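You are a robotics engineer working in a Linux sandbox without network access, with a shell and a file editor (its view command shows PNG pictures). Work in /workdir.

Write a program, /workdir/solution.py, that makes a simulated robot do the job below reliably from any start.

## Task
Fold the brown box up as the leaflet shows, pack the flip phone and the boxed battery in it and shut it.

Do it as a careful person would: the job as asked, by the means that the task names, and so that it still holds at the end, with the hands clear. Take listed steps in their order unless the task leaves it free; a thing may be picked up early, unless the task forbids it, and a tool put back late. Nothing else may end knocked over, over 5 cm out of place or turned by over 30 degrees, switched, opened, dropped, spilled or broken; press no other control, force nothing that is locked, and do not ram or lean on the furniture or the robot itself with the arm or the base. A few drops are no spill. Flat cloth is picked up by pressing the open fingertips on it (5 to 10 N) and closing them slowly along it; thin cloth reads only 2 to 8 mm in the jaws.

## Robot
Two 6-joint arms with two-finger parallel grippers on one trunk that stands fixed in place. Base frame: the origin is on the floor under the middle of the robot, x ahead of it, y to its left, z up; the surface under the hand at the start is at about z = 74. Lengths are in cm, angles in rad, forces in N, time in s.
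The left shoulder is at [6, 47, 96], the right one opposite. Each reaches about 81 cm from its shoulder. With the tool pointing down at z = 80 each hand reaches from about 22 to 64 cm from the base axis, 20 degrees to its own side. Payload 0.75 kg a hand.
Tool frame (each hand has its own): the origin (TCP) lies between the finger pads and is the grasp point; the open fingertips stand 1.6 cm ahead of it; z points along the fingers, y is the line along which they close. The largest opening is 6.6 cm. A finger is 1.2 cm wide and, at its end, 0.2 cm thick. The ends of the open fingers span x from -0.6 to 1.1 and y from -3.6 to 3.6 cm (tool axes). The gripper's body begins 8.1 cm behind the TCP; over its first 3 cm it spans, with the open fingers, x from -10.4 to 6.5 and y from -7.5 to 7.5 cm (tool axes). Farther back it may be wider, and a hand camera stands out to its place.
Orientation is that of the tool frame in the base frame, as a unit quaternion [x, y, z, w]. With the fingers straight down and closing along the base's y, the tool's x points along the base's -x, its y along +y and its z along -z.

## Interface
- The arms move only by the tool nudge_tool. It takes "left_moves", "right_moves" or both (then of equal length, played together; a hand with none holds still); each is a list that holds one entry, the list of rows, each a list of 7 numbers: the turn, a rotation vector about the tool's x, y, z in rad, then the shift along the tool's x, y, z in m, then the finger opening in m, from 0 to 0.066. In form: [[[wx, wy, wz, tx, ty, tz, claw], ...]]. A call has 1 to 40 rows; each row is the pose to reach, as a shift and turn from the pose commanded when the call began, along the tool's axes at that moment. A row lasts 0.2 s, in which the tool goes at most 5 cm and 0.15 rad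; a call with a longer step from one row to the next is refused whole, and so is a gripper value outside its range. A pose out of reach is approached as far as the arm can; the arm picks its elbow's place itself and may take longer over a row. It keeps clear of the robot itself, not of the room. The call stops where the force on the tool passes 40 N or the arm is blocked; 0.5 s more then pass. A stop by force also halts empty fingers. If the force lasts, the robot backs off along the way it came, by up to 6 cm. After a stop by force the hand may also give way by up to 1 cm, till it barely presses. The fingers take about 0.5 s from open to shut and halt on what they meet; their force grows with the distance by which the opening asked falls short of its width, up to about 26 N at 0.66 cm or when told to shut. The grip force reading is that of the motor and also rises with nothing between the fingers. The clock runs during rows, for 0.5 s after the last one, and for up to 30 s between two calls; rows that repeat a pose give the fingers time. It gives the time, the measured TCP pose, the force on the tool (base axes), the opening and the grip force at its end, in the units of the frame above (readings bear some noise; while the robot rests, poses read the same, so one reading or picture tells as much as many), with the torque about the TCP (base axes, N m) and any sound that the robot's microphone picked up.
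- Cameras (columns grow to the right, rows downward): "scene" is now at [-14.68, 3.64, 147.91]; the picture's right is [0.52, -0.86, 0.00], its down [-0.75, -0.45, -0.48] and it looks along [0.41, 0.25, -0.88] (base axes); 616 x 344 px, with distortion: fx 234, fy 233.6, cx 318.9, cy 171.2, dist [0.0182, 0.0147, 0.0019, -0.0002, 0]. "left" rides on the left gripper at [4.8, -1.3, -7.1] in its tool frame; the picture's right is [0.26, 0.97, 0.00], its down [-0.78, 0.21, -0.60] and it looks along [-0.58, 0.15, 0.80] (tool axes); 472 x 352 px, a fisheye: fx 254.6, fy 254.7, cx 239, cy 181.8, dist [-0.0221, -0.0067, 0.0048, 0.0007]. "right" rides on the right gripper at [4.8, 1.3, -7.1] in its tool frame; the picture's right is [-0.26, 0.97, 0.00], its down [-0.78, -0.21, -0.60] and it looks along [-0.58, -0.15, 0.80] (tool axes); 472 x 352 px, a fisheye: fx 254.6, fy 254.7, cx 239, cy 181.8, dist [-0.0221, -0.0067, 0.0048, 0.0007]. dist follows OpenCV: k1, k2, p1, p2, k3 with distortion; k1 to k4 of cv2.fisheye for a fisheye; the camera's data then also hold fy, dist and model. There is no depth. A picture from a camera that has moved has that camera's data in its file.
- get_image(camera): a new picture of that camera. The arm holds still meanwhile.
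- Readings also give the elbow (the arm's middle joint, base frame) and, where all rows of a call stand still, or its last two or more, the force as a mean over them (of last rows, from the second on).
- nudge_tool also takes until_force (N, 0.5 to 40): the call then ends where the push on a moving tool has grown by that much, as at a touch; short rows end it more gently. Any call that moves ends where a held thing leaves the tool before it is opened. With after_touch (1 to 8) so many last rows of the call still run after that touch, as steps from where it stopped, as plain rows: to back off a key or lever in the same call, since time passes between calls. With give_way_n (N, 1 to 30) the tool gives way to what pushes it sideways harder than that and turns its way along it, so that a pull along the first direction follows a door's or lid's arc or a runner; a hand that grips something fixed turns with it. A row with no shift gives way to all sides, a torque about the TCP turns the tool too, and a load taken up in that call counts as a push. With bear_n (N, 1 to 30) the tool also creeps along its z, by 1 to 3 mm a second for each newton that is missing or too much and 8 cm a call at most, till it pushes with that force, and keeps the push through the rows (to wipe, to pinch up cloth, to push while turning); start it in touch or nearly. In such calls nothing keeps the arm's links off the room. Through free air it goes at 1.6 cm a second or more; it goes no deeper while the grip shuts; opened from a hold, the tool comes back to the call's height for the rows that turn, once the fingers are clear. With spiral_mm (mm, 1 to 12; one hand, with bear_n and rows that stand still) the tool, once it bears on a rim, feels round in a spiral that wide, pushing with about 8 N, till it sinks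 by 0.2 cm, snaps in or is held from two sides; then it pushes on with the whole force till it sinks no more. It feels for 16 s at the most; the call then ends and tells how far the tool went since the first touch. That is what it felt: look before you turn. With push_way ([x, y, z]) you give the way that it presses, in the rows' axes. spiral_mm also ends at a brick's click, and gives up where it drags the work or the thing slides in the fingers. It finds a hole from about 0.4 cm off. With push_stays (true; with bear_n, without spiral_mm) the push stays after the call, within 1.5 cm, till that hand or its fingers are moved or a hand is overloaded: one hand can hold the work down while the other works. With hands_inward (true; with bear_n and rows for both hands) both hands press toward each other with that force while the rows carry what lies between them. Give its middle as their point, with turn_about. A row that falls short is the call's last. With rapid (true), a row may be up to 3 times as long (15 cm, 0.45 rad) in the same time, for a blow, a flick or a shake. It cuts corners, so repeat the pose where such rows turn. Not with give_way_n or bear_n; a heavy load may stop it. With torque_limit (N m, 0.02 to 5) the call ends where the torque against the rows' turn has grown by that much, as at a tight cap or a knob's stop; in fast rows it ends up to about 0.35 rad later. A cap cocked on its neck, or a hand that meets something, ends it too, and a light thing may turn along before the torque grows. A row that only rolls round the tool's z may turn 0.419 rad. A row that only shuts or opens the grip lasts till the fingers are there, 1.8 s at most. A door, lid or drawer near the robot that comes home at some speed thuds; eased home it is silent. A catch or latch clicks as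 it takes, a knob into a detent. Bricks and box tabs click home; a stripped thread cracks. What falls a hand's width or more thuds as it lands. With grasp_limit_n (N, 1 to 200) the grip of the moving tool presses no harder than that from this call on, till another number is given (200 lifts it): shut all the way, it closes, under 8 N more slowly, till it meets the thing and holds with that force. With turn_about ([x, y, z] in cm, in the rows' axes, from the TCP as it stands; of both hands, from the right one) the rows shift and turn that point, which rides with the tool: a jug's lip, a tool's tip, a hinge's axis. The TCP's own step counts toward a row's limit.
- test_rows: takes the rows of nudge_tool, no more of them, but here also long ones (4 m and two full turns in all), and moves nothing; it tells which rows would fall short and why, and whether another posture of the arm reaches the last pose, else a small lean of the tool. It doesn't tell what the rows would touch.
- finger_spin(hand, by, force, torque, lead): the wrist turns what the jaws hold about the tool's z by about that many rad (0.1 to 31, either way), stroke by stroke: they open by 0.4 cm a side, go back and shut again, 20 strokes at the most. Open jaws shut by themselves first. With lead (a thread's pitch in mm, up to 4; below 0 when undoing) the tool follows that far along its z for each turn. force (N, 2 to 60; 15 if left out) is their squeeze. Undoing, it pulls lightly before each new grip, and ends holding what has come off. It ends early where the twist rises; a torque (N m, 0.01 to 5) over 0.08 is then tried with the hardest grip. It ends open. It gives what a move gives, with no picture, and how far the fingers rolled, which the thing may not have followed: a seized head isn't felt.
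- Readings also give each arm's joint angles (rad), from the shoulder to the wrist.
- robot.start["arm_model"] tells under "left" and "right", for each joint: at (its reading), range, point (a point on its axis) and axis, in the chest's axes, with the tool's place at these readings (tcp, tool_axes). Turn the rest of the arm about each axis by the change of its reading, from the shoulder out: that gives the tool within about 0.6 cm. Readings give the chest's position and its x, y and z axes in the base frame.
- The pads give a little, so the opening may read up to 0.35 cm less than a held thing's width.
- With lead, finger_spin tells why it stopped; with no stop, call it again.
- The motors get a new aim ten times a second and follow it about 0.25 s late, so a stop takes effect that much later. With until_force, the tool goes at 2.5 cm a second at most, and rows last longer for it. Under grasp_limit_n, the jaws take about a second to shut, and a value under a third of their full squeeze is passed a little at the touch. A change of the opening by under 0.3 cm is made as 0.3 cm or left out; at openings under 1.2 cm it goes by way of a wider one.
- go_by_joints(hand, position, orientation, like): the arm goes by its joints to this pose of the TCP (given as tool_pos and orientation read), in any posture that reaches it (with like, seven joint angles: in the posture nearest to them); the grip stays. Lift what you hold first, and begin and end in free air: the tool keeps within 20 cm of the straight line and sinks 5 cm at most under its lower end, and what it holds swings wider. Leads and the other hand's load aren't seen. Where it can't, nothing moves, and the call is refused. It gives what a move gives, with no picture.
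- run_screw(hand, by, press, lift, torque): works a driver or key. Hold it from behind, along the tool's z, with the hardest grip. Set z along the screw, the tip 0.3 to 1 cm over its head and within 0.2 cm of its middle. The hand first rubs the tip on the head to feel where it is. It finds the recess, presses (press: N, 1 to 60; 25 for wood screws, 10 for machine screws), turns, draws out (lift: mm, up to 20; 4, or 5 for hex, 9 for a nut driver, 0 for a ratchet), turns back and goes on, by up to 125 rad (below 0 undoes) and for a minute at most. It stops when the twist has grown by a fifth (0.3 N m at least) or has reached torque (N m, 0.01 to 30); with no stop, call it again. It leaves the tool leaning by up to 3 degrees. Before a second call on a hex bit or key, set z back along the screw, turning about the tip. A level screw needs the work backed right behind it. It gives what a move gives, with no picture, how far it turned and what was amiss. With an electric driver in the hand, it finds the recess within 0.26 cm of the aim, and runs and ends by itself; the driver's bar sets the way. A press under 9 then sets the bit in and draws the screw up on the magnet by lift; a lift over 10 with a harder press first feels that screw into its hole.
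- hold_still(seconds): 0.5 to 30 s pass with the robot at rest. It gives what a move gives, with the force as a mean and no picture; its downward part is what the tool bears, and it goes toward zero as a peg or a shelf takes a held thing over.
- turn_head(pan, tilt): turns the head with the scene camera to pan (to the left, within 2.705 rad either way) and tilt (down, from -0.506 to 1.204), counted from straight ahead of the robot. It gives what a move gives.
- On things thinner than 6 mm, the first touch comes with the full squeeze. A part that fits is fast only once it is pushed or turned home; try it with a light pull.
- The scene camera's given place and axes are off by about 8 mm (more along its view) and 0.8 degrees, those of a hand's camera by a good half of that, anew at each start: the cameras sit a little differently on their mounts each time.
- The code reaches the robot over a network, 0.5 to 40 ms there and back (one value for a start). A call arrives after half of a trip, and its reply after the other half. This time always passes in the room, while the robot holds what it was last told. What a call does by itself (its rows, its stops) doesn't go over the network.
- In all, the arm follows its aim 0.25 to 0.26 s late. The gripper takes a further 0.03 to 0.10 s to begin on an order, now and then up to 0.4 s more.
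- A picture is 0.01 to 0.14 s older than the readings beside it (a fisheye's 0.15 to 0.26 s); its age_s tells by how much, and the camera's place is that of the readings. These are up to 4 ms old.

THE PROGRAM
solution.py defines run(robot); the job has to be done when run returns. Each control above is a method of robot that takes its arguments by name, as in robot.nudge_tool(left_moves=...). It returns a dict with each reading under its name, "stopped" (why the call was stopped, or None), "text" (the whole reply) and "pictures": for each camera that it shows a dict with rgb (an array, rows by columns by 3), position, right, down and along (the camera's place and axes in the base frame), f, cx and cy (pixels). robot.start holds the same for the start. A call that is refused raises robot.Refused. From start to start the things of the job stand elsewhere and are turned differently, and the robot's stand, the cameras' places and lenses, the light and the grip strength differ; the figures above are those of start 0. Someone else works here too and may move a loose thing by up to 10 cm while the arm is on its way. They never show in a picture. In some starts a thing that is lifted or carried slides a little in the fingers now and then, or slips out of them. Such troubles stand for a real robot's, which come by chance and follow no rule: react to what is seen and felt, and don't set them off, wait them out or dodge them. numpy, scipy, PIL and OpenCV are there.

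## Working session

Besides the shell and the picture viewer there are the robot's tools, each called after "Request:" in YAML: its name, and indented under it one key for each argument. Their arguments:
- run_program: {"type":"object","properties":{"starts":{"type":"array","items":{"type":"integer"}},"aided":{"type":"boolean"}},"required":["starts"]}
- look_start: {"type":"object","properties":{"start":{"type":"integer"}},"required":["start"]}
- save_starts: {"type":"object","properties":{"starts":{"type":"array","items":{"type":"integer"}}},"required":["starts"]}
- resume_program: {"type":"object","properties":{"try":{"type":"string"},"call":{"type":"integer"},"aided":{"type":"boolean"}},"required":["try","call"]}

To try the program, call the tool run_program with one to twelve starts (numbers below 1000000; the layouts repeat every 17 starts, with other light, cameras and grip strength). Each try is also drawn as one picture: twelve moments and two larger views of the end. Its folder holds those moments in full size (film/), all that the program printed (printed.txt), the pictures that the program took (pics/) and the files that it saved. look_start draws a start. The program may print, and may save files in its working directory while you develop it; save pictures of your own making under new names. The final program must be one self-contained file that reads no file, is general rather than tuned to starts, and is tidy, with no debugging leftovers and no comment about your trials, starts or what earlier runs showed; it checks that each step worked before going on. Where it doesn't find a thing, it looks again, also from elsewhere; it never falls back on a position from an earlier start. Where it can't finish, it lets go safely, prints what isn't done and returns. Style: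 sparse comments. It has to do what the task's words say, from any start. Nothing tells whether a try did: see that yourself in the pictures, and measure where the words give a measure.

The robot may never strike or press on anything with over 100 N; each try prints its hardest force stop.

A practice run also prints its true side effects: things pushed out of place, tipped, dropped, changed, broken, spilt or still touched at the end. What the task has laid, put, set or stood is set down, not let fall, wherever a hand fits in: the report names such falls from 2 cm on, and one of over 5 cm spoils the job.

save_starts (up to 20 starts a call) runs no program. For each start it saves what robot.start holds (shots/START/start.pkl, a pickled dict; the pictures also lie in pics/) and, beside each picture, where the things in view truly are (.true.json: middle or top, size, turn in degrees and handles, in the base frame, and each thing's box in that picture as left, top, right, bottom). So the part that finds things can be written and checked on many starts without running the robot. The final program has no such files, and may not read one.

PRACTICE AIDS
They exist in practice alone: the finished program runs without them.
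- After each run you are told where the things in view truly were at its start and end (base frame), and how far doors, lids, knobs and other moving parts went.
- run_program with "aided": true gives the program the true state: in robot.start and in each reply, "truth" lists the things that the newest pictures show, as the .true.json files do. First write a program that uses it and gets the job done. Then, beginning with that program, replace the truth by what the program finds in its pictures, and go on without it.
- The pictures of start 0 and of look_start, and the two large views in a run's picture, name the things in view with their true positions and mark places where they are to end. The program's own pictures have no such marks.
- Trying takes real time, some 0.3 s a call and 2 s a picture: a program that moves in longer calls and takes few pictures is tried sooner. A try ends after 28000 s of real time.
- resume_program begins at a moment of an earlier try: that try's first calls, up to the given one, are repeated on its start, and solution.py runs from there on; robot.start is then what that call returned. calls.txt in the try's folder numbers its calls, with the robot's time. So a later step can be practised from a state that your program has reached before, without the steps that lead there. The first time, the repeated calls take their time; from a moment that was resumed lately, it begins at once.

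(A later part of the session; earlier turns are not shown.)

```bash
cd /workdir && ls && ls runs | tail -12 && cat src/d_job.py
```

```text
dev
pics
runs
shots
solution.py
src
start0
044_start10
044_start12
044_start2
044_start3
044_start5
044_start8
045_start0
045_start13
045_start14
045_start6
045_start7
045_start9
# ---------------------------------------------------------------- the job

TOUCH = 0.17
SIDES_STATION, HEM_STATION, WINGS_STATION, LID_STATION = (31.5, 13, 8), (38.7, 3, 86), (38.5, 3, 74), (37.5, 3, 88)
PARK = {'left': aim(np.array([35.0, 40, 97]), slanted(heading(-15), 80), OPEN),
        'right': aim(np.array([32.0, -22, 93]), slanted(heading(45), 80), OPEN)}
# a point of the crease, the way into the flap, and the flap's length
FLAPS = {'left side': ((1.5, 9.15), (0, 1), 4.3), 'right side': ((1.5, -9.15), (0, -1), 4.3),
         'left lid wing': ((16.2, 8.73), (0, 1), 3.49), 'right lid wing': ((16.2, -8.73), (0, -1), 3.49),
         'lid flap': ((20.33, 0), (1, 0), 3.5), 'inner wall': ((-10.3, 0), (-1, 0), 4.39)}
# back wall, lid, the finger's place on the lid, the tool's elevation and its opening
LID_SWING = ((27, 3, 8.5, 38, 0), (38, 6, 8.3, 36, 0), (55, 10, 8, 35, 0), (68, 18, 7.5, 35, 2), (80, 25, 6.5, 35, 3),
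             (90, 27, 6, 38, 5), (90, 40, 5.7, 43, OPEN), (89, 55, 5.5, 50, OPEN))
HAND_CORNERS = np.array([(x, s * y, z) for x, y, z in ((2.8, 7.5, -7.5), (-2.8, 7.5, -7.5), (6.8, 2.5, -7.4),
                                                       (-12, 2.3, -9)) for s in (-1, 1)])


def strain(hand, aims, margin=0.0):
    """How awkward a run of aims is at its worst: wrist angles, stretch, nearness to the stand and the bench's back."""
    q, worst = hand.chain.posture(aims[0].p, aims[0].R, hand.q), 0
    for p, R, *_ in aims:
        q, error = (None, 1) if q is None else hand.chain.inverse(p, R, q)
        x, y, z = (p + HAND_CORNERS @ R.T).T
        stand = np.minimum(21.5 - x, 86 - z).max()
        stretch = max(norm(p - 20 * R[:, 2] + UP * up - hand.chain.points[1]) for up in (0, 8))
        if error > 0.02 or stand > 2 or stretch > 60:
            return np.inf
        cramped = max(0, stand + margin, *(x - 0.35 * (z - TABLE) - 57) / 2, *(y - 58))
        worst = max(worst, q[5] ** 2 + 30 * max(0, 0.45 - abs(q[4])) + 4 * max(0, stretch - 57.5) + 3 * cramped)
    return worst


def polar(angle):
    return np.array([cos(angle), sin(angle)])


def inner_wall_point(front, fold, reach=3.0):
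    """u and z on the outside of the inner wall, with the front wall and both hem creases turned so far."""
    way = 4.33 * polar(front) + 0.64 * polar(front + fold / 2) + reach * polar(front + fold)
    return (way + CARD / 2 * polar(front + fold - 90)) * [-1, 1] + [-5.65, CARD / 2]


def lid_point(back, lid, reach):
    return [5.65, CARD / 2] + 4.34 * polar(back) + reach * polar(back + lid) + CARD / 2 * polar(back + lid - 90)


def flap_point(back, lid, flap, off):
    way = 4.34 * polar(back) + 10.34 * polar(back + lid) + 2.4 * polar(back + lid + flap)
    return [5.65, CARD / 2] + way + (0.35 + off) * polar(back + lid + flap - 90)


class Job:
    def __init__(self, robot):
        self.rig = Rig(robot)
        self.left, self.right = self.rig.left, self.rig.right
        self.tracker = Tracker()
        self.casts = {name: table_cast(picture['rgb']) for name, picture in robot.start['pictures'].items()}
        self.places = {}
        self.held = None
        self.creased = set()

    # ---- the box as last seen

    @property
    def axes(self):
        return rot(UP * self.tracker.x[2])

    @property
    def U(self):
        return self.axes[:, 0]

    @property
    def V(self):
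        return self.axes[:, 1]

    def pose(self):
        return np.r_[self.tracker.x[:2], np.degrees(self.tracker.x[2])]

    def at(self, u, v, z=0.0):
        return np.r_[self.tracker.x[:2], TABLE + TOUCH] + self.axes @ (u, v, z)

    def local(self, points):
        return (points - self.at(0, 0)) @ self.axes

    def angle(self, *panels):
        return np.degrees(sum(self.tracker.x[self.tracker.index(panel)] for panel in panels))

    def expect(self, panel, angle, spread):
        self.tracker.assume(self.tracker.index(panel), rad(angle), rad(spread))

    def disturb(self, shift, *panels):
        self.tracker.loosen(np.arange(3), np.r_[shift, shift, rad(3 * shift)])
        for panel in panels:
            self.tracker.loosen(self.tracker.index(panel), rad(1.8))

    def card_points(self):
        blank = self.tracker.blank
        R, t = blank.place(self.tracker.x[SHAPE])
        return np.einsum('nij,nj->ni', R[blank.panel], blank.point) + t[blank.panel]

    def safe_height(self):
        return max(6.5, self.card_points()[:, 2].max() - TABLE + 2)

    # ---- looking

    def view(self, hand=None):
        camera = hand.side if hand else 'scene'
        view = View(self.rig.robot.get_image(camera=camera)['pictures'][camera], self.casts[camera], hand)
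        if hand:
            self.tracker.arm_moved(view)
        return view

    def track(self, views):
        for view in views:
            for thing, place in self.places.items():
                pixels = view.project(corners(thing, place, 0.4), *self.tracker.camera(view, self.tracker.x)[:2])
                if abs(pixels).max() < 1000:
                    cv2.fillConvexPoly(view.hidden, cv2.convexHull(pixels.astype(np.int32)), 1)
        x, P, shares = self.tracker.fit(views)
        shares = [share for share in shares if not np.isnan(share)]
        if not shares or min(shares) < 0.55:
            return False
        self.tracker.accept(views, x, P)
        for hand in self.left, self.right:
            hand.calibrate(*self.tracker.arm_errors(hand.side))
        return True

    def look(self, *hands, guesses=()):
        """Fit the box to new pictures of these hands and of the scene camera, from the guess that suits them best."""
        def evidence(guess):
            for expectation in guess:
                self.expect(*expectation)
            return self.tracker.evidence(views, self.tracker.fit(views)[0], np.zeros(len(self.tracker.blank.names), bool))

        self.disturb(0.05)
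        views = [self.view(hand) for hand in hands] + [self.view()]
        for expectation in max(guesses, key=evidence, default=()):
            self.expect(*expectation)
        if not (self.track(views) or self.find_box(views[-1]) and self.track(views)):
            raise Trouble('the box is not where it should be')
        return views

    def find_box(self, view):
        pose, share = self.tracker.search(view)
        if share < 0.35:
            return False
        self.tracker.assume(np.arange(3), pose, np.r_[1.2, 1.2, rad(4)])
        return self.track([view])

    def approach(self, hand, goal):
        """Go to an aim that depends on the box, look from there, and follow if the box lies elsewhere."""
        for _ in range(3):
            self.travel(hand, goal())
            self.look(hand)
            if norm(goal().p - hand.p) < 2.5:
                return
        raise Trouble('the box keeps moving')

    def travel(self, hand, goal):
        hand.travel(goal, self.safe_height())

    def park(self, *hands):
        for hand in hands:
            if norm(hand.p - PARK[hand.side].p) > 2:
                hand.travel(PARK[hand.side], self.safe_height() + 4)

    def survey(self):
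        for pan, tilt in (0.25, 0.95), (0.6, 1.0), (-0.1, 1.0):
            self.rig.call('turn_head', pan=pan, tilt=tilt)
            self.park(self.right, self.left)
            if self.find_box(self.view()):
                break
        else:
            raise Trouble('the box is not in sight')
        for hand, views in ((self.left, ((0, 85, -30), (25, 62, 0), (0, 85, 45), (-35, 52, 0), (-40, 52, -80), (10, 80, -50))),
                            (self.right, ((0, 70, 0), (-20, 55, 0), (0, 72, -50), (25, 55, 0), (25, 50, 80), (5, 72, 50)))):
            shoulder = hand.chain.points[1] * [1, 1, 0] + UP * TABLE
            way = self.at(2, 0) - shoulder
            target = shoulder + unit(way) * np.clip(norm(way), 45, 62)
            for swing, elevation, roll in views:
                R = slanted(unit(turn(UP, swing) @ way), elevation, roll)
                self.travel(hand, aim(target - R[:, 2] * 13 / sin(elevation), R, OPEN, tip=TIP))
                self.look(hand)
            self.park(hand)

    # ---- moving the box

    def upright(self, hand, point, line):
        """The sense along a level line that suits the wrist for jaws pointing down, and the tool's axes."""
        inward = hand.chain.points[1] - point
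        sense = 1 if frame(-UP, line)[:, 0] @ inward > 0 else -1
        return sense, frame(-UP, sense * line)

    def drag(self, hand, point, shift, force):
        """Press the shut fingers on a flat thing and slide it over the table; gives how far they went."""
        options = [turn(heading(a), lean) @ frame(-UP, heading(yaw)) for yaw in (45, 90, 135)
                   for lean, a in [(0, 0)] + [(lean, a) for lean in (15, 30) for a in range(0, 360, 60)]]
        costs = [strain(hand, [aim(p, R, tip=TIP) for p in (point, point + shift)], 3) + 8 * (1 + R[2, 2]) for R in options]
        if np.isinf(min(costs)):
            raise Trouble('a thing lies out of reach')
        R, down = options[np.argmin(costs)], -UP * force

        def tips(step, z, push=ZERO):
            return aim(point + step + UP * z, R, 0, push, TIP)

        self.travel(hand, tips(ZERO, 5.5))
        hand.path([tips(ZERO, 1)])
        hand.settle()
        hand.path([tips(ZERO, 0), tips(ZERO, 0, down)], step=0.6)
        hand.path([tips(shift, 0, down + 0.2 * force * unit(shift))], step=1)
        shift = (hand.at(TIP) - point) * [1, 1, 0]
        hand.path([tips(shift, 0, down), tips(shift, 0.3), tips(shift, 6.5), aim(gap=OPEN)], touch=True, hold=3)
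        return shift

    def slide_box(self, station):
        u, v, _ = np.clip(self.local(np.array([36, 20, 0])), (-1.5, -5, 0), (2.5, 5, 0))
        shift = np.r_[station[:2] - self.pose()[:2], 0]
        self.tracker.x[:2] += self.drag(self.left, self.at(u, v, CARD), shift, 9)[:2]
        self.disturb(1.0)
        self.look(self.left)

    @staticmethod
    def on_side(pose, sense, z, gap):
        """Jaws astride the left side, for a pose of the box."""
        across = heading(pose[2] + 90)
        return aim(np.r_[pose[:2], TABLE + 3.9 + z] + 9.2 * across, frame(-UP, sense * across), gap)

    def way_to(self, station, sense):
        start = self.pose()
        return [self.on_side(start + (station - start) * (f * f, f, f), sense, 0.3, 0) for f in np.linspace(0, 1, 9)]

    def carry_box(self, station, sense):
        """Take the box by its left side and bring it round, just clear of the table."""
        hand = self.left
        self.approach(hand, lambda: self.on_side(self.pose(), sense, 4.5, OPEN))
        hand.path([self.on_side(self.pose(), sense, 3.2, 4.5)])
        hand.settle()
        hand.path([self.on_side(self.pose(), sense, 0, 4.5)], step=1.2)
        hand.path([aim(gap=0)], hold=4, touch=True, grasp_limit_n=200)
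        hand.path(self.way_to(station, sense), step=1.2, swing=0.07, touch=True, hold=1)
        hand.path([self.on_side(station, sense, 0, 0), aim(gap=3.5)], touch=True, hold=3)
        hand.path([self.on_side(station, sense, 4.5, 3.5), aim(gap=OPEN)], touch=True, hold=3)
        self.tracker.x[:3] = *station[:2], rad(station[2])
        self.disturb(1.0, 'left side')
        self.look(hand)

    def move_box(self, station, within=1.5):
        """Pressing on the base slides the box; turning it needs a side that stands."""
        station, handle = np.array(station, float), self.angle('left side') > 68
        for _ in range(5):
            if (abs(self.pose() - station) / (1, 1, 3))[:2 + handle].max() < within:
                return
            self.park(self.right)
            cost, sense = min((strain(self.left, self.way_to(station, sense)), sense) for sense in (1, -1))
            if handle and cost < np.inf:
                self.carry_box(station, sense)
            else:
                self.slide_box(station)
        raise Trouble('the box does not go to its place')

    def hold_down(self, hand, u, v, way, elevation, gap, force=15):
        tip = np.array([0.74, 0, 1.6])

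        def tips(z, push=0):
            return aim(self.at(u, v, CARD + z), slanted(way * self.U, elevation), gap, -UP * push, tip)

        self.approach(hand, lambda: tips(7))
        hand.path([tips(1.2)])
        hand.settle()
        hand.path([tips(0), tips(0, force)], step=0.6)
        self.disturb(0.2)

    def let_go(self, hand):
        hand.shift(UP * 0.3, UP * 8)

    # ---- sides, wings and flap

    def bend(self, hand, name, goal, dwell, count):
        """One pass: the inner finger presses beside the crease while the outer one brings the flap up."""
        crease, way, length = FLAPS[name]
        panels, pitch = (('wall top', name), 14) if name == 'inner wall' else ((name,), 0)
        sense = self.upright(hand, self.at(*crease), self.axes @ (*way, 0))[0]
        # joint friction takes up part of the push where the hand leans toward its shoulder
        extra = max(-2, 7 * unit((self.at(*crease) - hand.chain.points[1])[:2]) @ self.axes[:2, :2] @ way)

        def start():
            angle = max(self.angle(*panels), 0)
            edge = length * cos(angle) + CARD / 2 * sin(angle)
            return angle, edge, max(-length, edge + 0.55 - OPEN)

        def jaws(s, z, lean, gap, squeeze=0, down=0, back=0):
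            out = self.axes @ (*way, 0)
            R = turn(np.cross(out, UP), lean) @ turn(out, pitch) @ frame(-UP, sense * out)
            down += extra * ramp(lean, 0, 35) * down / 15
            return aim(self.at(*crease, z + 0.5 * sin(pitch)) + out * s, R, np.clip(gap - squeeze, 0, OPEN),
                       -UP * down - out * back, fingertip(-sense, gap))

        def felt():
            gap = hand.width()
            return (hand.at(fingertip(-sense, gap)) - self.at(*crease)) @ self.axes @ (*way, 0), gap

        def span(lean):
            high = max(0, length * sin(angle) - 0.2)
            return -s * cos(lean) + np.sqrt(max(length ** 2 - (high - s * sin(lean)) ** 2, 0))

        def on_face(fold):
            x, z = min(2.6, -0.68 * s) * polar(fold) + CARD / 2 * polar(fold - 90) - (s, CARD / 2)
            return np.degrees(np.arctan2(z, x)), np.hypot(x, z)

        if norm(jaws(start()[2], 6.5, 0, OPEN).p - hand.p) > 2.5 or hand.R[:, 1] @ self.axes @ (*way, 0) * sense < 0.9:
            self.approach(hand, lambda: jaws(start()[2], 6.5, 0, OPEN))
        angle, edge, s = start()
        flat = angle < 9
        first = (-3.2, -2.4, -4)[count % 3] if flat else -1
        back = flat * (2 if pitch and count % 2 == 0 else 6)
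        hand.path([jaws(s, length * sin(angle) + 1.2, first, OPEN)])
        hand.settle()
        hand.path([jaws(s, CARD, first, OPEN), jaws(s, CARD, first, OPEN, down=12)], step=0.6)
        self.disturb(0.8 + back / 10)
        hand.path([jaws(s, CARD, first, edge - s, 0.7, 15, back)], hold=3,
< truncated lines 342-610 >
... * 20):
                self.travel(hand, home._replace(p=home.p + (x, y, 0)))
                yield self.view(hand)
            self.park(hand)

    def find(self, thing):
        self.places.pop(thing, None)
        for view in self.lookouts(self.hand_for(thing)):
            place, score = locate_finely(self.tracker, view, thing, (41, 15), (48, 90), TABLE)
            if score > (0.45 if view.hand else 0.33):
                self.places[thing] = place = place._replace(p=np.r_[place.p[:2], self.floor(place.p)])
                return place
        raise Trouble(f'the {thing.name} is not in sight')

    def floor(self, point):
        u, v, _ = self.local(point)
        return TABLE + CARD * (self.tracker.blank.panel_at(u, v) >= 0)

    def grip_axes(self, hand, source, target):
        """Tool axes for taking a thing, and its turn on the way to the target; None if no grip suits."""
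        options = []
        for flip in 0, 180:
            spin = wrap(target.heading + flip - source.heading)
            for sense in (1, -1) * int(abs(spin) < 150):
                for lean in 0, 12, -12, 24, -24:
                    R = frame(-UP, sense * heading(source.heading + 90)) @ turn((0, 1, 0), lean)
                    way = [aim(source.p + (target.p - source.p) * f, turn(UP, spin * f) @ R, tip=TIP)
                           for f in np.linspace(0, 1, 5)]
                    options.append((strain(hand, way) + abs(lean) / 8, R, spin))
        cost, R, spin = min(options, key=lambda option: option[0])
        return (R, spin) if cost < 24 else None

    def pull_out(self, thing, place):
        """Slide a thing that cannot be gripped where it lies toward open table."""
        hand = self.hand_for(thing)
        way = (np.array([38, 40 if hand is self.left else -13, 0]) - place.p) * [1, 1, 0]
        along = heading(place.heading)
        point = place.p + along * np.clip(unit(way) @ along * 4, -1, 1) * (thing.length / 2 - 2) + UP * thing.height
        self.drag(hand, point + UP * TOUCH, unit(way) * min(norm(way), 9), 6)
        self.park(hand)

    def sight(self, thing, place, floor, size=8):
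        hand = self.hand_for(thing)
        place, score = locate_finely(self.tracker, self.view(hand), thing, place.p, (size, size), floor)
        if score < 0.45:
            self.places.pop(thing, None)
            raise Trouble(f'the {thing.name} is not where it should be')
        self.places[thing] = place
        return place

    def take(self, thing, target):
        """Grip the thing across its width; gives its place and the turn that it needs."""
        hand, place = self.hand_for(thing), self.find(thing)
        for _ in range(6):
            grip = self.grip_axes(hand, place, target)
            if grip is None:
                self.pull_out(thing, place)
                place = self.find(thing)
                continue
            (R, spin), first = grip, place
            self.travel(hand, aim(place.p + UP * 7, R, OPEN, tip=TIP))
            near = self.sight(thing, place, place.p[2], 24)
            self.rig.wait(1)
            place = self.sight(thing, near, place.p[2], 24)
            change = wrap(place.heading - first.heading)
            if norm(place.p - near.p) < 0.4 and norm(place.p - first.p) < 2 and abs(change) < 25:
                break
        else:
            raise Trouble(f'the {thing.name} cannot be taken')
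        R, spin = turn(UP, change) @ R, spin - change
        boxed = place.p[2] > TABLE and self.angle('front wall') > 60
        gap = min(OPEN, thing.width + (0.9 if boxed else 1.8))
        hand.path([aim(place.p + UP * 5.5 if boxed else place.p + UP * 3, R, gap, tip=TIP)], hold=1)
        hand.settle()
        hand.path([aim(place.p + UP * 0.5, R, gap, tip=TIP)], step=1)
        hand.path([aim(gap=0)], hold=5, touch=True, grasp_limit_n=200)
        if abs(hand.width() - thing.width) > 0.45:
            raise Trouble(f'the jaws missed the {thing.name}')
        self.held = thing, place, R
        return place, spin

    def carry(self, thing, source, goal, spin):
        """Carry low, rising only over the card; ends above the goal."""
        hand, card = self.hand_for(thing), self.card_points()
        R, aims = hand.R, []
        count = int(max(norm(goal - source) / 1.5, abs(spin) / 8)) + 2
        for f in np.linspace(0, 1, count):
            point = source + (goal - source) * f
            near = norm((card - point)[:, :2], axis=1) < thing.length / 2 + 5.5
            point[2] = max([TABLE + 0.3, *card[near, 2]]) + 1.6
            aims.append(aim(point, turn(UP, spin * f) @ R, 0, tip=TIP))
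        hand.path(aims, step=1.5, swing=0.1, carry=True, hold=1)
        hand.settle()
        if hand.width() < thing.width - 0.6:
            raise Trouble(f'the {thing.name} slipped out')

    def set_down(self, thing, foot, R):
        hand = self.hand_for(thing)
        hand.path([aim(foot + UP * 0.9, R, 0, tip=TIP), aim(foot + UP * 0.35, R, 0, tip=TIP)], step=0.5, touch=True,
                  carry=True, hold=1)
        hand.path([aim(foot + UP * 0.5, R, thing.width + 0.8, tip=TIP)], touch=True, hold=3)
        self.held = None
        hand.shift(UP * 6.5)
        hand.path([aim(gap=OPEN)], hold=2)

    def set_aside(self, thing, target):
        place, spin = self.take(thing, target)
        self.carry(thing, place.p, target.p, spin)
        self.set_down(thing, target.p, self.hand_for(thing).R)
        self.sight(thing, target, TABLE)
        self.park(self.hand_for(thing))

    def clear_table(self):
        spot = Place(np.array([51, -13.5, TABLE]), 90)
        if (corners(BATTERY, self.find(BATTERY))[:, :2] * [-1, 1] > [-48, -9.5]).any():
            self.set_aside(BATTERY, spot)
        if corners(PHONE, self.find(PHONE))[:, 1].min() < 35:
            self.set_aside(PHONE, Place(np.array([40, 42, TABLE]), 0))

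    def packed(self, thing):
        if thing not in self.places:
            return False
        u, v, _ = self.local(corners(thing, self.places[thing])).T
        return abs(v).max() < 8.1 and -4.2 < u.min() and u.max() < 5.1

    def pack(self, thing, u, v, across, slide):
        hand = self.hand_for(thing)

        def target():
            return Place(self.at(u, v + slide, CARD - TOUCH), self.pose()[2] + across)

        for _ in range(3):
            if self.packed(thing):
                return self.park(hand)
            place, spin = self.take(thing, target())
            self.carry(thing, place.p, target().p, spin)
            tip = hand.at(TIP)
            place = self.sight(thing, Place(tip, 0), tip[2] - 0.5, 7)
            self.look(hand)
            spin = (target().heading - place.heading + 90) % 180 - 90
            R = turn(UP, spin) @ hand.R
            foot = target().p + turn(UP, spin) @ (tip - place.p) * [1, 1, 0]
            hand.path([aim(np.r_[foot[:2], tip[2]], R, 0, tip=TIP)], step=0.8, carry=True)
            hand.path([aim(foot + UP * 1.4, R, 0, tip=TIP)], step=0.8, carry=True)
            hand.settle()
            self.set_down(thing, foot - self.V * slide, R)
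            self.sight(thing, target(), TABLE + CARD)
            self.disturb(0.4)
            self.look(hand)
        raise Trouble(f'the {thing.name} does not lie well in the box')

    def pack_things(self):
        if not any(map(self.packed, (PHONE, BATTERY))):
            self.move_box(LID_STATION)
            self.park(self.left)
        self.pack(BATTERY, 0.4, -4.9, 0, 0.4)
        self.pack(PHONE, 0.3, 2.3, 90, 1.1)

    # ---- lid

    def hold_hem(self):
        hand = self.right

        def tip(z, forward=0, down=0):
            return aim(self.at(-5.15, 0, 4.55 + z), slanted(self.U, 50, 90), 0, self.U * forward - UP * down, TIP)

        self.approach(hand, lambda: tip(2))
        hand.path([tip(1)])
        hand.settle()
        hand.path([tip(0), tip(0, 0, 12), tip(0, 6, 20)], step=0.6)
        self.disturb(0.2)

    def lift_lid(self):
        """Swing lid and back wall up by a wing, so that they stay off the table."""
        hand = self.left

        def grip(swing, gap, z=0):
            wing = self.angle('right lid wing')
            point = self.axes @ (10.4, -8.63 - 2.8 * cos(wing), 2.8 * sin(wing))
            R = turn(-self.V, 0.35 * swing) @ turn(-self.U, wing - 88) @ frame(-UP, -self.V)
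            return aim(self.at(5.65, 0, CARD / 2 + z) + turn(-self.V, swing) @ point, R, gap)

        self.approach(hand, lambda: grip(self.angle('back wall'), 3, 5))
        start = self.angle('back wall')
        hand.path([grip(start, 3, 3.2)])
        hand.settle()
        hand.path([grip(start, 3)], step=1.5)
        hand.path([grip(start, 0)], hold=3, grasp_limit_n=200, touch=True)
        self.expect('back wall', 23, 8)
        hand.path([grip(a, 0) for a in np.linspace(start, 62, 9)[1:]], touch=True)
        self.rig.wait(4)
        hand.path([grip(a, 0) for a in np.linspace(62, 28, 5)[1:]] + [grip(28, 3)], touch=True, hold=2)
        hand.path([grip(28, 3, 6)], touch=True, hold=2)
        self.disturb(0.2, 'lid')
        self.look(hand)

    def on_lid(self, place, elevation, gap, push=(0, 0)):
        side = np.sign(slanted(-self.U, 45, -90)[2, 1])
        return aim(self.at(place[0], 0, place[1]), slanted(-self.U, elevation, -90), gap,
                   -self.U * push[0] - UP * push[1], fingertip(side, gap))

    def on_flap(self, back, lid, flap, off=0.0, push=(0, 0)):
        u, z = flap_point(back, lid, flap, off)
        return aim(self.at(u, 0, z), slanted(self.U, 50, 90), 0, self.U * push[0] - UP * push[1], TIP)

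    def swing_lid(self):
        hand = self.left
        now = self.angle('back wall'), self.angle('lid')
        stages = [stage for stage in LID_SWING if stage[0] + stage[1] > min(sum(now), 135)]
        u, z = lid_point(*now, 10.34)
        self.travel(hand, self.on_lid((u + 4, z + 1), 40, 0))
        if sum(now) < 45:
            z = max(2.3, z - 3.3)
            hand.path([self.on_lid((u + 3, z), 40, 0), self.on_lid((u - 1.6, z), 40, 0)], step=1.5)
        else:
            hand.path([self.on_lid(lid_point(*now, 7) + (2.5, 1), 40, 0)], step=1.5)
        self.expect('back wall', 50, 14)
        self.expect('lid', 35, 14)
        hand.path([self.on_lid(lid_point(back, lid, reach), elevation, gap, (2, 0))
                   for back, lid, reach, elevation, gap in stages], step=1, hold=1)
        self.right.shift(UP * 0.3, UP - self.U * 5, UP * 7 - self.U * 5)
        hand.path([self.on_lid(lid_point(87, 64, 5.5), 52, OPEN, (0, 3))], step=0.6, hold=1)
        self.expect('back wall', 90, 2.5)
        self.expect('lid', 62, 5)
        self.disturb(0.3)
        self.look(self.right)

    def tuck_flap(self):
        """The right finger bends the flap in behind the front wall while the left hand brings the lid down."""
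        left, right = self.left, self.right
        now = self.angle('back wall'), self.angle('lid'), self.angle('lid flap')
        right.path([self.on_flap(*now, 1.5)])
        right.settle()
        right.path([self.on_flap(*now)], step=0.5, touch=True)
        for back, lid, flap, push, counter in ((86, 67, 85, (3, 2), 2), (84, 70, 102, (5.5, 3), 4.5),
                                               (84, 76, 101, (5.5, 3), 4.5), (85, 82, 97, (5.5, 3), 4.5)):
            self.rig.drive({right: [self.on_flap(back, lid, flap, 0, push)],
                            left: [self.on_lid(lid_point(back, lid - 1, 5.5), 52 + 0.8 * (lid - 64),
                                               OPEN - 0.02 * (lid - 64), (counter, 1))]}, step=0.4, hold=1)
        self.rig.drive({right: [aim(right.p - self.U * u + UP * z, right.R) for u, z in ((1.5, 0.5), (3, 2))],
                        left: [self.on_lid(lid_point(87, 82, 5.5), 66, 6.3, (0, 5))]}, step=0.6, touch=True)
        for force in 8, 16:
            left.path([self.on_lid(lid_point(88, 92, 5.6), 75, 6.4, (0, force))], step=0.4, hold=1)
        self.rig.wait(10)
        left.path([self.on_lid(lid_point(88, 92, 5.6) + (0.3 * z, z), 75, OPEN) for z in (0, 1, 6)], step=0.5,
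                  touch=True, hold=2)
        self.disturb(0.4)
        self.rig.wait(4)
        self.look(left, right, guesses=((('back wall', 87, 1.5), ('lid', 93, 2.5), ('lid flap', 86, 2)),
                                        (('back wall', 86, 2.5), ('lid', 72, 6), ('lid flap', 72, 6)),
                                        (('back wall', 58, 8), ('lid', 55, 8), ('lid flap', 72, 6))))

    def shut(self):
        self.hold_hem()
        for _ in range(3):
            if self.angle('back wall') < 17:
                self.lift_lid()
        self.swing_lid()
        self.tuck_flap()
        if self.angle('back wall', 'lid') < 174:
            raise Trouble('the lid does not stay shut')

    # ---- the whole

    def put_back(self):
        (thing, place, R), self.held = self.held, None
        hand = self.hand_for(thing)
        if hand.width() > thing.width - 0.6:
            self.carry(thing, hand.at(TIP), place.p, np.degrees(rotvec(R @ hand.R.T)[2]))
            self.set_down(thing, place.p, hand.R)

    def withdraw(self):
        """Put down what is held, ease off, draw both hands back along their fingers and park them."""
        if self.held:
            with suppress(Trouble):
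                self.put_back()
        for hand in self.right, self.left:
            if lowest(hand.p, hand.R, hand.gap) < self.safe_height():
                with suppress(Trouble):
                    hand.path([aim(hand.at(), hand.R, hand.gap)], touch=True)
                    hand.path([aim(gap=min(OPEN, hand.width() + 1.2))], hold=2, touch=True)
                    hand.shift(UP - 4 * hand.R[:, 2], UP * 5 - 4 * hand.R[:, 2])
        for hand in self.right, self.left:
            with suppress(Trouble):
                self.park(hand)

    def steps(self):
        return (('finding the box', self.survey), ('clearing the table', self.clear_table),
                ('folding the sides', self.fold_sides), ('folding the ears', self.fold_ears),
                ('folding the front wall', self.fold_front), ('folding the wings and the flap', self.fold_lid_flaps),
                ('packing', self.pack_things), ('shutting the lid', self.shut))

    def attempt(self, step):
        for tries_left in range(5, -1, -1):
            try:
                return step()
            except Trouble as trouble:
                if not tries_left:
                    raise Failure(str(trouble))
                self.recover()

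    def recover(self):
        self.withdraw()
        if self.tracker.found:
            self.disturb(1.5)
            with suppress(Trouble):
                self.look(self.left, self.right)


def run(robot):
    job = Job(robot)
    steps = job.steps()
    for done, (_, step) in enumerate(steps):
        try:
            job.attempt(step)
        except Failure as reason:
            print(f'Not done: {", ".join(name for name, _ in steps[done:])} ({reason}).')
            break
    job.withdraw()
```

```bash
cd /workdir && cat src/a_motion.py
```

```text
"""Fold the brown mailer box, pack the flip phone and the boxed battery, and shut it.

Lengths are in cm and angles in degrees, except joint angles and rotation vectors.
The box frame has u toward the lid, v to the left of that and z up from the table.
"""
import re
from collections import namedtuple
from contextlib import suppress

import cv2
import numpy as np
from scipy.optimize import minimize
from scipy.spatial.transform import Rotation

TABLE = 74.0
UP = np.array([0.0, 0.0, 1.0])
ZERO = np.zeros(3)
rad = np.radians
norm = np.linalg.norm


class Trouble(Exception):
    """A step went wrong and may be tried again."""


class Failure(Exception):
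    """The job cannot be finished."""


# ---------------------------------------------------------------- geometry

def sin(a):
    return np.sin(rad(a))


def cos(a):
    return np.cos(rad(a))


def wrap(a):
    return (a + 180) % 360 - 180


def unit(v):
    return np.asarray(v, float) / norm(v, axis=-1, keepdims=True)


def heading(a):
    return np.array([cos(a), sin(a), 0.0])


def rot(w):
    a = np.sqrt(w[0] * w[0] + w[1] * w[1] + w[2] * w[2])
    if a < 1e-12:
        return np.eye(3)
    K = np.array([[0, -w[2], w[1]], [w[2], 0, -w[0]], [-w[1], w[0], 0]]) / a
    return np.eye(3) + np.sin(a) * K + (1 - np.cos(a)) * K @ K


def turn(axis, degrees):
    return rot(np.asarray(axis) * rad(degrees))


def rotvec(R):
    if np.trace(R) < 2.9:
        return Rotation.from_matrix(R).as_rotvec()
    return np.array([R[2, 1] - R[1, 2], R[0, 2] - R[2, 0], R[1, 0] - R[0, 1]]) * (9 - np.trace(R)) / 12


def ortho(R):
    u, _, vt = np.linalg.svd(R)
    return u @ vt


def frame(z, y):
    z = unit(z)
    y = unit(y - z * (y @ z))
    return np.column_stack([np.cross(y, z), y, z])


def slanted(way, elevation, roll=0):
    """Tool pointing along a level way and down by the elevation; at roll 0 the jaws are level."""
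    return frame(way * cos(elevation) - UP * sin(elevation), np.cross(UP, way)) @ turn(UP, roll)


# ---------------------------------------------------------------- arms

JOINTS = [0, 1, 3, 4, 5, 6]
STIFFNESS = np.array([43, 265, 227, 10, 37, 10.4]) * 100
FRICTION = rad([0.25, 0.56, 0.52, 0.13, 0.15, 0.25])
OPEN = 6.6
TIP = np.array([0.25, 0.0, 1.6])

Aim = namedtuple('Aim', 'p R gap push tip')


def aim(p=None, R=None, gap=None, push=ZERO, tip=ZERO):
    """The tool point `tip` at p, pushing with a force; what is left out stays as it is."""
    return Aim(None if p is None else p - R @ tip, R, gap, np.asarray(push, float), tip)


def fingertip(side, gap):
    return TIP + [0, side * gap / 2, 0]


def lowest(p, R, gap):
    return min((p + R @ fingertip(side, gap))[2] for side in (-1, 1)) - TABLE


class Chain:
    def __init__(self, start, side):
        model, chest = start['arm_model'][side], np.array(start['chest position'])
        self.at = np.array(model['at'])[JOINTS]
        self.range = np.array(model['range'])[JOINTS]
        self.points = np.array(model['point'])[JOINTS] + chest
        self.axes = unit(np.array(model['axis'])[JOINTS])
        self.tcp = np.array(model['tcp']) + chest
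        self.R = ortho(np.array(model['tool_axes']).T)

    def forward(self, q):
        R, t = np.eye(3), ZERO
        points, axes = np.empty((6, 3)), np.empty((6, 3))
        for i in range(6):
            points[i], axes[i] = R @ self.points[i] + t, R @ self.axes[i]
            step = rot(axes[i] * (q[i] - self.at[i]))
            R, t = step @ R, step @ (t - points[i]) + points[i]
        return R @ self.tcp + t, R @ self.R, points, axes

    def pose(self, q):
        return self.forward(q)[:2]

    def torques(self, q, point, force):
        points, axes = self.forward(q)[2:]
        return np.cross(axes, point - points) @ force

    def inverse(self, p, R, q, rounds=60):
        for _ in range(rounds):
            at, axes_at, points, axes = self.forward(q)
            error = np.r_[p - at, 20 * rotvec(R @ axes_at.T)]
            if norm(error) < 2e-3:
                break
            J = np.vstack([np.cross(axes, at - points).T, 20 * axes.T])
            step = np.linalg.solve(J.T @ J + 0.3 * np.eye(6), J.T @ error)
            q = np.clip(q + step * min(1, 0.3 / abs(step).max()), self.range[:, 0] + 0.03, self.range[:, 1] - 0.03)
        return q, norm(error)

    def posture(self, p, R, near):
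        found = []
        for wrist in near[3:], (0, 1, 0), (0, 1, 2), (0, 1, -2), (1, 0.7, -2), (-1, 0.7, 2):
            q, error = self.inverse(p, R, np.r_[near[:3], wrist])
            if error < 0.02:
                found.append((abs(q - near).sum() + 3 * (abs(q[3]) > 1.9) + 3 * (q[4] < 0), q))
        return min(found, key=lambda f: f[0])[1] if found else None


class Hand:
    """Aims are true poses; the command lies beyond them by sag, friction, backlash and the wanted push."""

    def __init__(self, rig, side):
        self.rig, self.side, self.chain = rig, side, Chain(rig.reading, side)
        self.offset, self.backlash, self.sag, self.way = np.zeros((4, 6))
        self.gap = float(np.clip(self.width(), 0, OPEN))
        self.sync()

    def width(self):
        return self.rig.reading[self.side + '_gripper_width']

    def read_pose(self):
        reading = self.rig.reading
        return (np.array(reading[self.side + '_tool_pos']),
                Rotation.from_quat(reading[self.side + '_orientation']).as_matrix())

    def read_joints(self):
        q = np.array(self.rig.reading[self.side + '_joint angles'])[JOINTS]
        return self.chain.inverse(*self.read_pose(), q, 3)[0]

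    def joints(self):
        return self.read_joints() + self.offset - self.backlash * self.way

    def at(self, tip=ZERO):
        p, R = self.chain.pose(self.joints())
        return p + R @ tip

    def sync(self):
        self.command, self.q = self.read_pose(), self.joints()
        self.p, self.R = self.chain.pose(self.q)
        self.load, self.push, self.tip = np.zeros(6), ZERO, ZERO

    def calibrate(self, offset, backlash):
        self.q = self.q + offset - self.offset - (backlash - self.backlash) * self.way
        self.offset, self.backlash = offset, backlash
        self.p, self.R = self.chain.pose(self.q)

    def path(self, aims, **options):
        self.rig.drive({self: aims}, **options)

    def shift(self, *steps, **options):
        self.path([aim(self.p + step, self.R) for step in steps], touch=True, **options)

    def settle(self):
        for _ in range(2):
            if norm(self.at() - self.p) < 0.15:
                break
            error = self.q - self.joints()
            large = abs(error) > rad(0.1)
            self.sag = self.sag + np.where(large & (error * self.way > 0), 0.6 * error, 0)
            self.way = np.where(large, np.sign(error), self.way)
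            self.path([aim()])

    def travel(self, goal, height=6.5, **options):
        """Go through free air with the fingertips at least so high over the table."""
        if norm(self.p - goal.p) < 4 and norm(rotvec(self.R @ goal.R.T)) < 0.4:
            return self.path([goal], hold=1, **options)
        rise = height - lowest(self.p, self.R, self.gap)
        if rise > 0.3:
            self.shift(UP * rise, **options)
        above = max(0, height - lowest(goal.p, goal.R, goal.gap))
        end = self.chain.posture(goal.p + UP * above, goal.R, self.q)
        if end is None:
            raise Trouble(f'the {self.side} hand cannot reach {goal.p.round()}')
        aims = []
        for q in np.linspace(self.q, end, int(abs(end - self.q).max() / 0.1) + 2)[1:]:
            p, R = self.chain.pose(q)
            aims.append(aim(p + UP * max(0, height - lowest(p, R, goal.gap)), R, goal.gap))
        self.path(aims, step=4.0, swing=0.135, hold=1, **options)
        if above:
            self.path([goal], hold=1, **options)


class Rig:
    def __init__(self, robot):
        self.robot, self.reading, self.clicks = robot, robot.start, 0
        self.left, self.right = Hand(self, 'left'), Hand(self, 'right')

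    def call(self, name, **arguments):
        try:
            self.reading = getattr(self.robot, name)(**arguments)
        except self.robot.Refused as refusal:
            raise Trouble(f'{name} was refused: {refusal}')
        self.clicks += sum(line.count('click') for line in re.findall(r'heard:.*', self.reading['text']))

    def wait(self, seconds):
        self.call('hold_still', seconds=seconds)

    @staticmethod
    def interpolate(paths, step, swing):
        now = {hand: Aim(hand.p, hand.R, hand.gap, hand.push, hand.tip) for hand in paths}
        for k in range(max(map(len, paths.values()))):
            goal = {hand: Aim(*(old if new is None else new for new, old in zip(aims[min(k, len(aims) - 1)], now[hand])))
                    for hand, aims in paths.items()}
            count = max(1, *(int(np.ceil(max(norm(goal[h].p - a.p) / step, norm(rotvec(a.R.T @ goal[h].R)) / swing,
                                             norm(goal[h].push - a.push) / 8 - 1) - 1e-6)) for h, a in now.items()))
            for f in np.arange(1, count + 1) / count:
                row = {}
                for hand, a in now.items():
                    b = goal[hand]
                    R, tip = a.R @ rot(rotvec(a.R.T @ b.R) * f), a.tip + (b.tip - a.tip) * f
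                    point = (a.p + a.R @ a.tip) * (1 - f) + (b.p + b.R @ b.tip) * f
                    gap = a.gap + (b.gap - a.gap) * f
                    # narrow openings are asked for at once, as each change there goes by way of a wider one
                    gap = gap if gap > 1.3 else min(b.gap, 1.3)
                    row[hand] = Aim(point - R @ tip, R, gap, a.push + (b.push - a.push) * f, tip)
                yield row
            now = goal

    def plan(self, paths, step, swing):
        state = {hand: (hand.command, hand.q, hand.load, hand.way) for hand in paths}
        rows = []
        for aims in self.interpolate(paths, step, swing):
            before, count = dict(state), 1
            for hand, a in aims.items():
                last, q0, load0, way = state[hand]
                q, error = hand.chain.inverse(a.p, a.R, q0)
                if error > 0.15:
                    raise Trouble(f'the {hand.side} hand cannot reach {a.p.round()}')
                load = hand.chain.torques(q, a.p + a.R @ a.tip, a.push) / STIFFNESS
                way = np.clip(way + (q + load - q0 - load0) / rad(0.12), -1, 1)
                p, R = hand.chain.pose(q - hand.offset + hand.sag + (FRICTION + hand.backlash) * way + load)
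                state[hand] = (p, R), q, load, way
                count = max(count, int(norm(p - last[0]) / 4.9) + 1, int(norm(rotvec(last[1].T @ R)) / 0.147) + 1)
            for f in np.arange(1, count + 1) / count:
                rows.append({h: (self.between(before[h][0], state[h][0], f), aims[h], state[h][1:]) for h in aims})
        return rows

    @staticmethod
    def between(a, b, f):
        return a[0] + (b[0] - a[0]) * f, a[1] @ rot(rotvec(a[1].T @ b[1]) * f)

    def send(self, rows, options):
        moves = {}
        for hand in rows[0]:
            p0, R0 = hand.command
            moves[hand.side + '_moves'] = [[
                np.r_[rotvec(R0.T @ R), R0.T @ (p - p0) / 100, np.clip(a.gap, 0, OPEN) / 100].tolist()
                for (p, R), a, _ in (row[hand] for row in rows)]]
        self.call('nudge_tool', **moves, **options)
        for hand, (command, a, state) in rows[-1].items():
            hand.command = command
            hand.p, hand.R, hand.gap, hand.push, hand.tip = a
            hand.q, hand.load, hand.way = state

    def drive(self, paths, step=3.0, swing=0.12, hold=0, touch=False, carry=False, **options):
        """Play the aims of one or both hands. Free moves also learn how far the joints sag."""
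        before = {hand: hand.joints() for hand in paths}
        rows = self.plan(paths, step, swing)
        rows += [rows[-1]] * hold
        while rows:
            part, rows = rows[:40], rows[40:]
            self.send(part, options)
            why, text = self.reading['stopped'] or '', self.reading['text']
            if 'held thing left' in why and not carry:
                # a pinched flap that slides in the jaws is no reason to stop
                row = re.search(r'row (\d+)', text)
                rows = part[max(int(row[1]) - 2, 0) if row else -1:] + rows
                for hand in paths:
                    hand.command = hand.read_pose()
                rows.insert(0, {h: (self.between(h.command, r[0], 0.5), *r[1:]) for h, r in rows[0].items()})
            elif why or 'out of reach' in text:
                for hand in paths:
                    hand.sync()
                raise Trouble(why or 'a pose was out of reach')
        for hand in paths:
            if not touch and not hand.push.any():
                q = hand.joints()
                moved = ((q - before[hand]) * hand.way > rad(0.2)) & (abs(hand.way) > 0.9)
                hand.sag = np.clip(hand.sag + np.where(moved, 0.5 * (hand.q - q), 0), -0.06, 0.06)
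```

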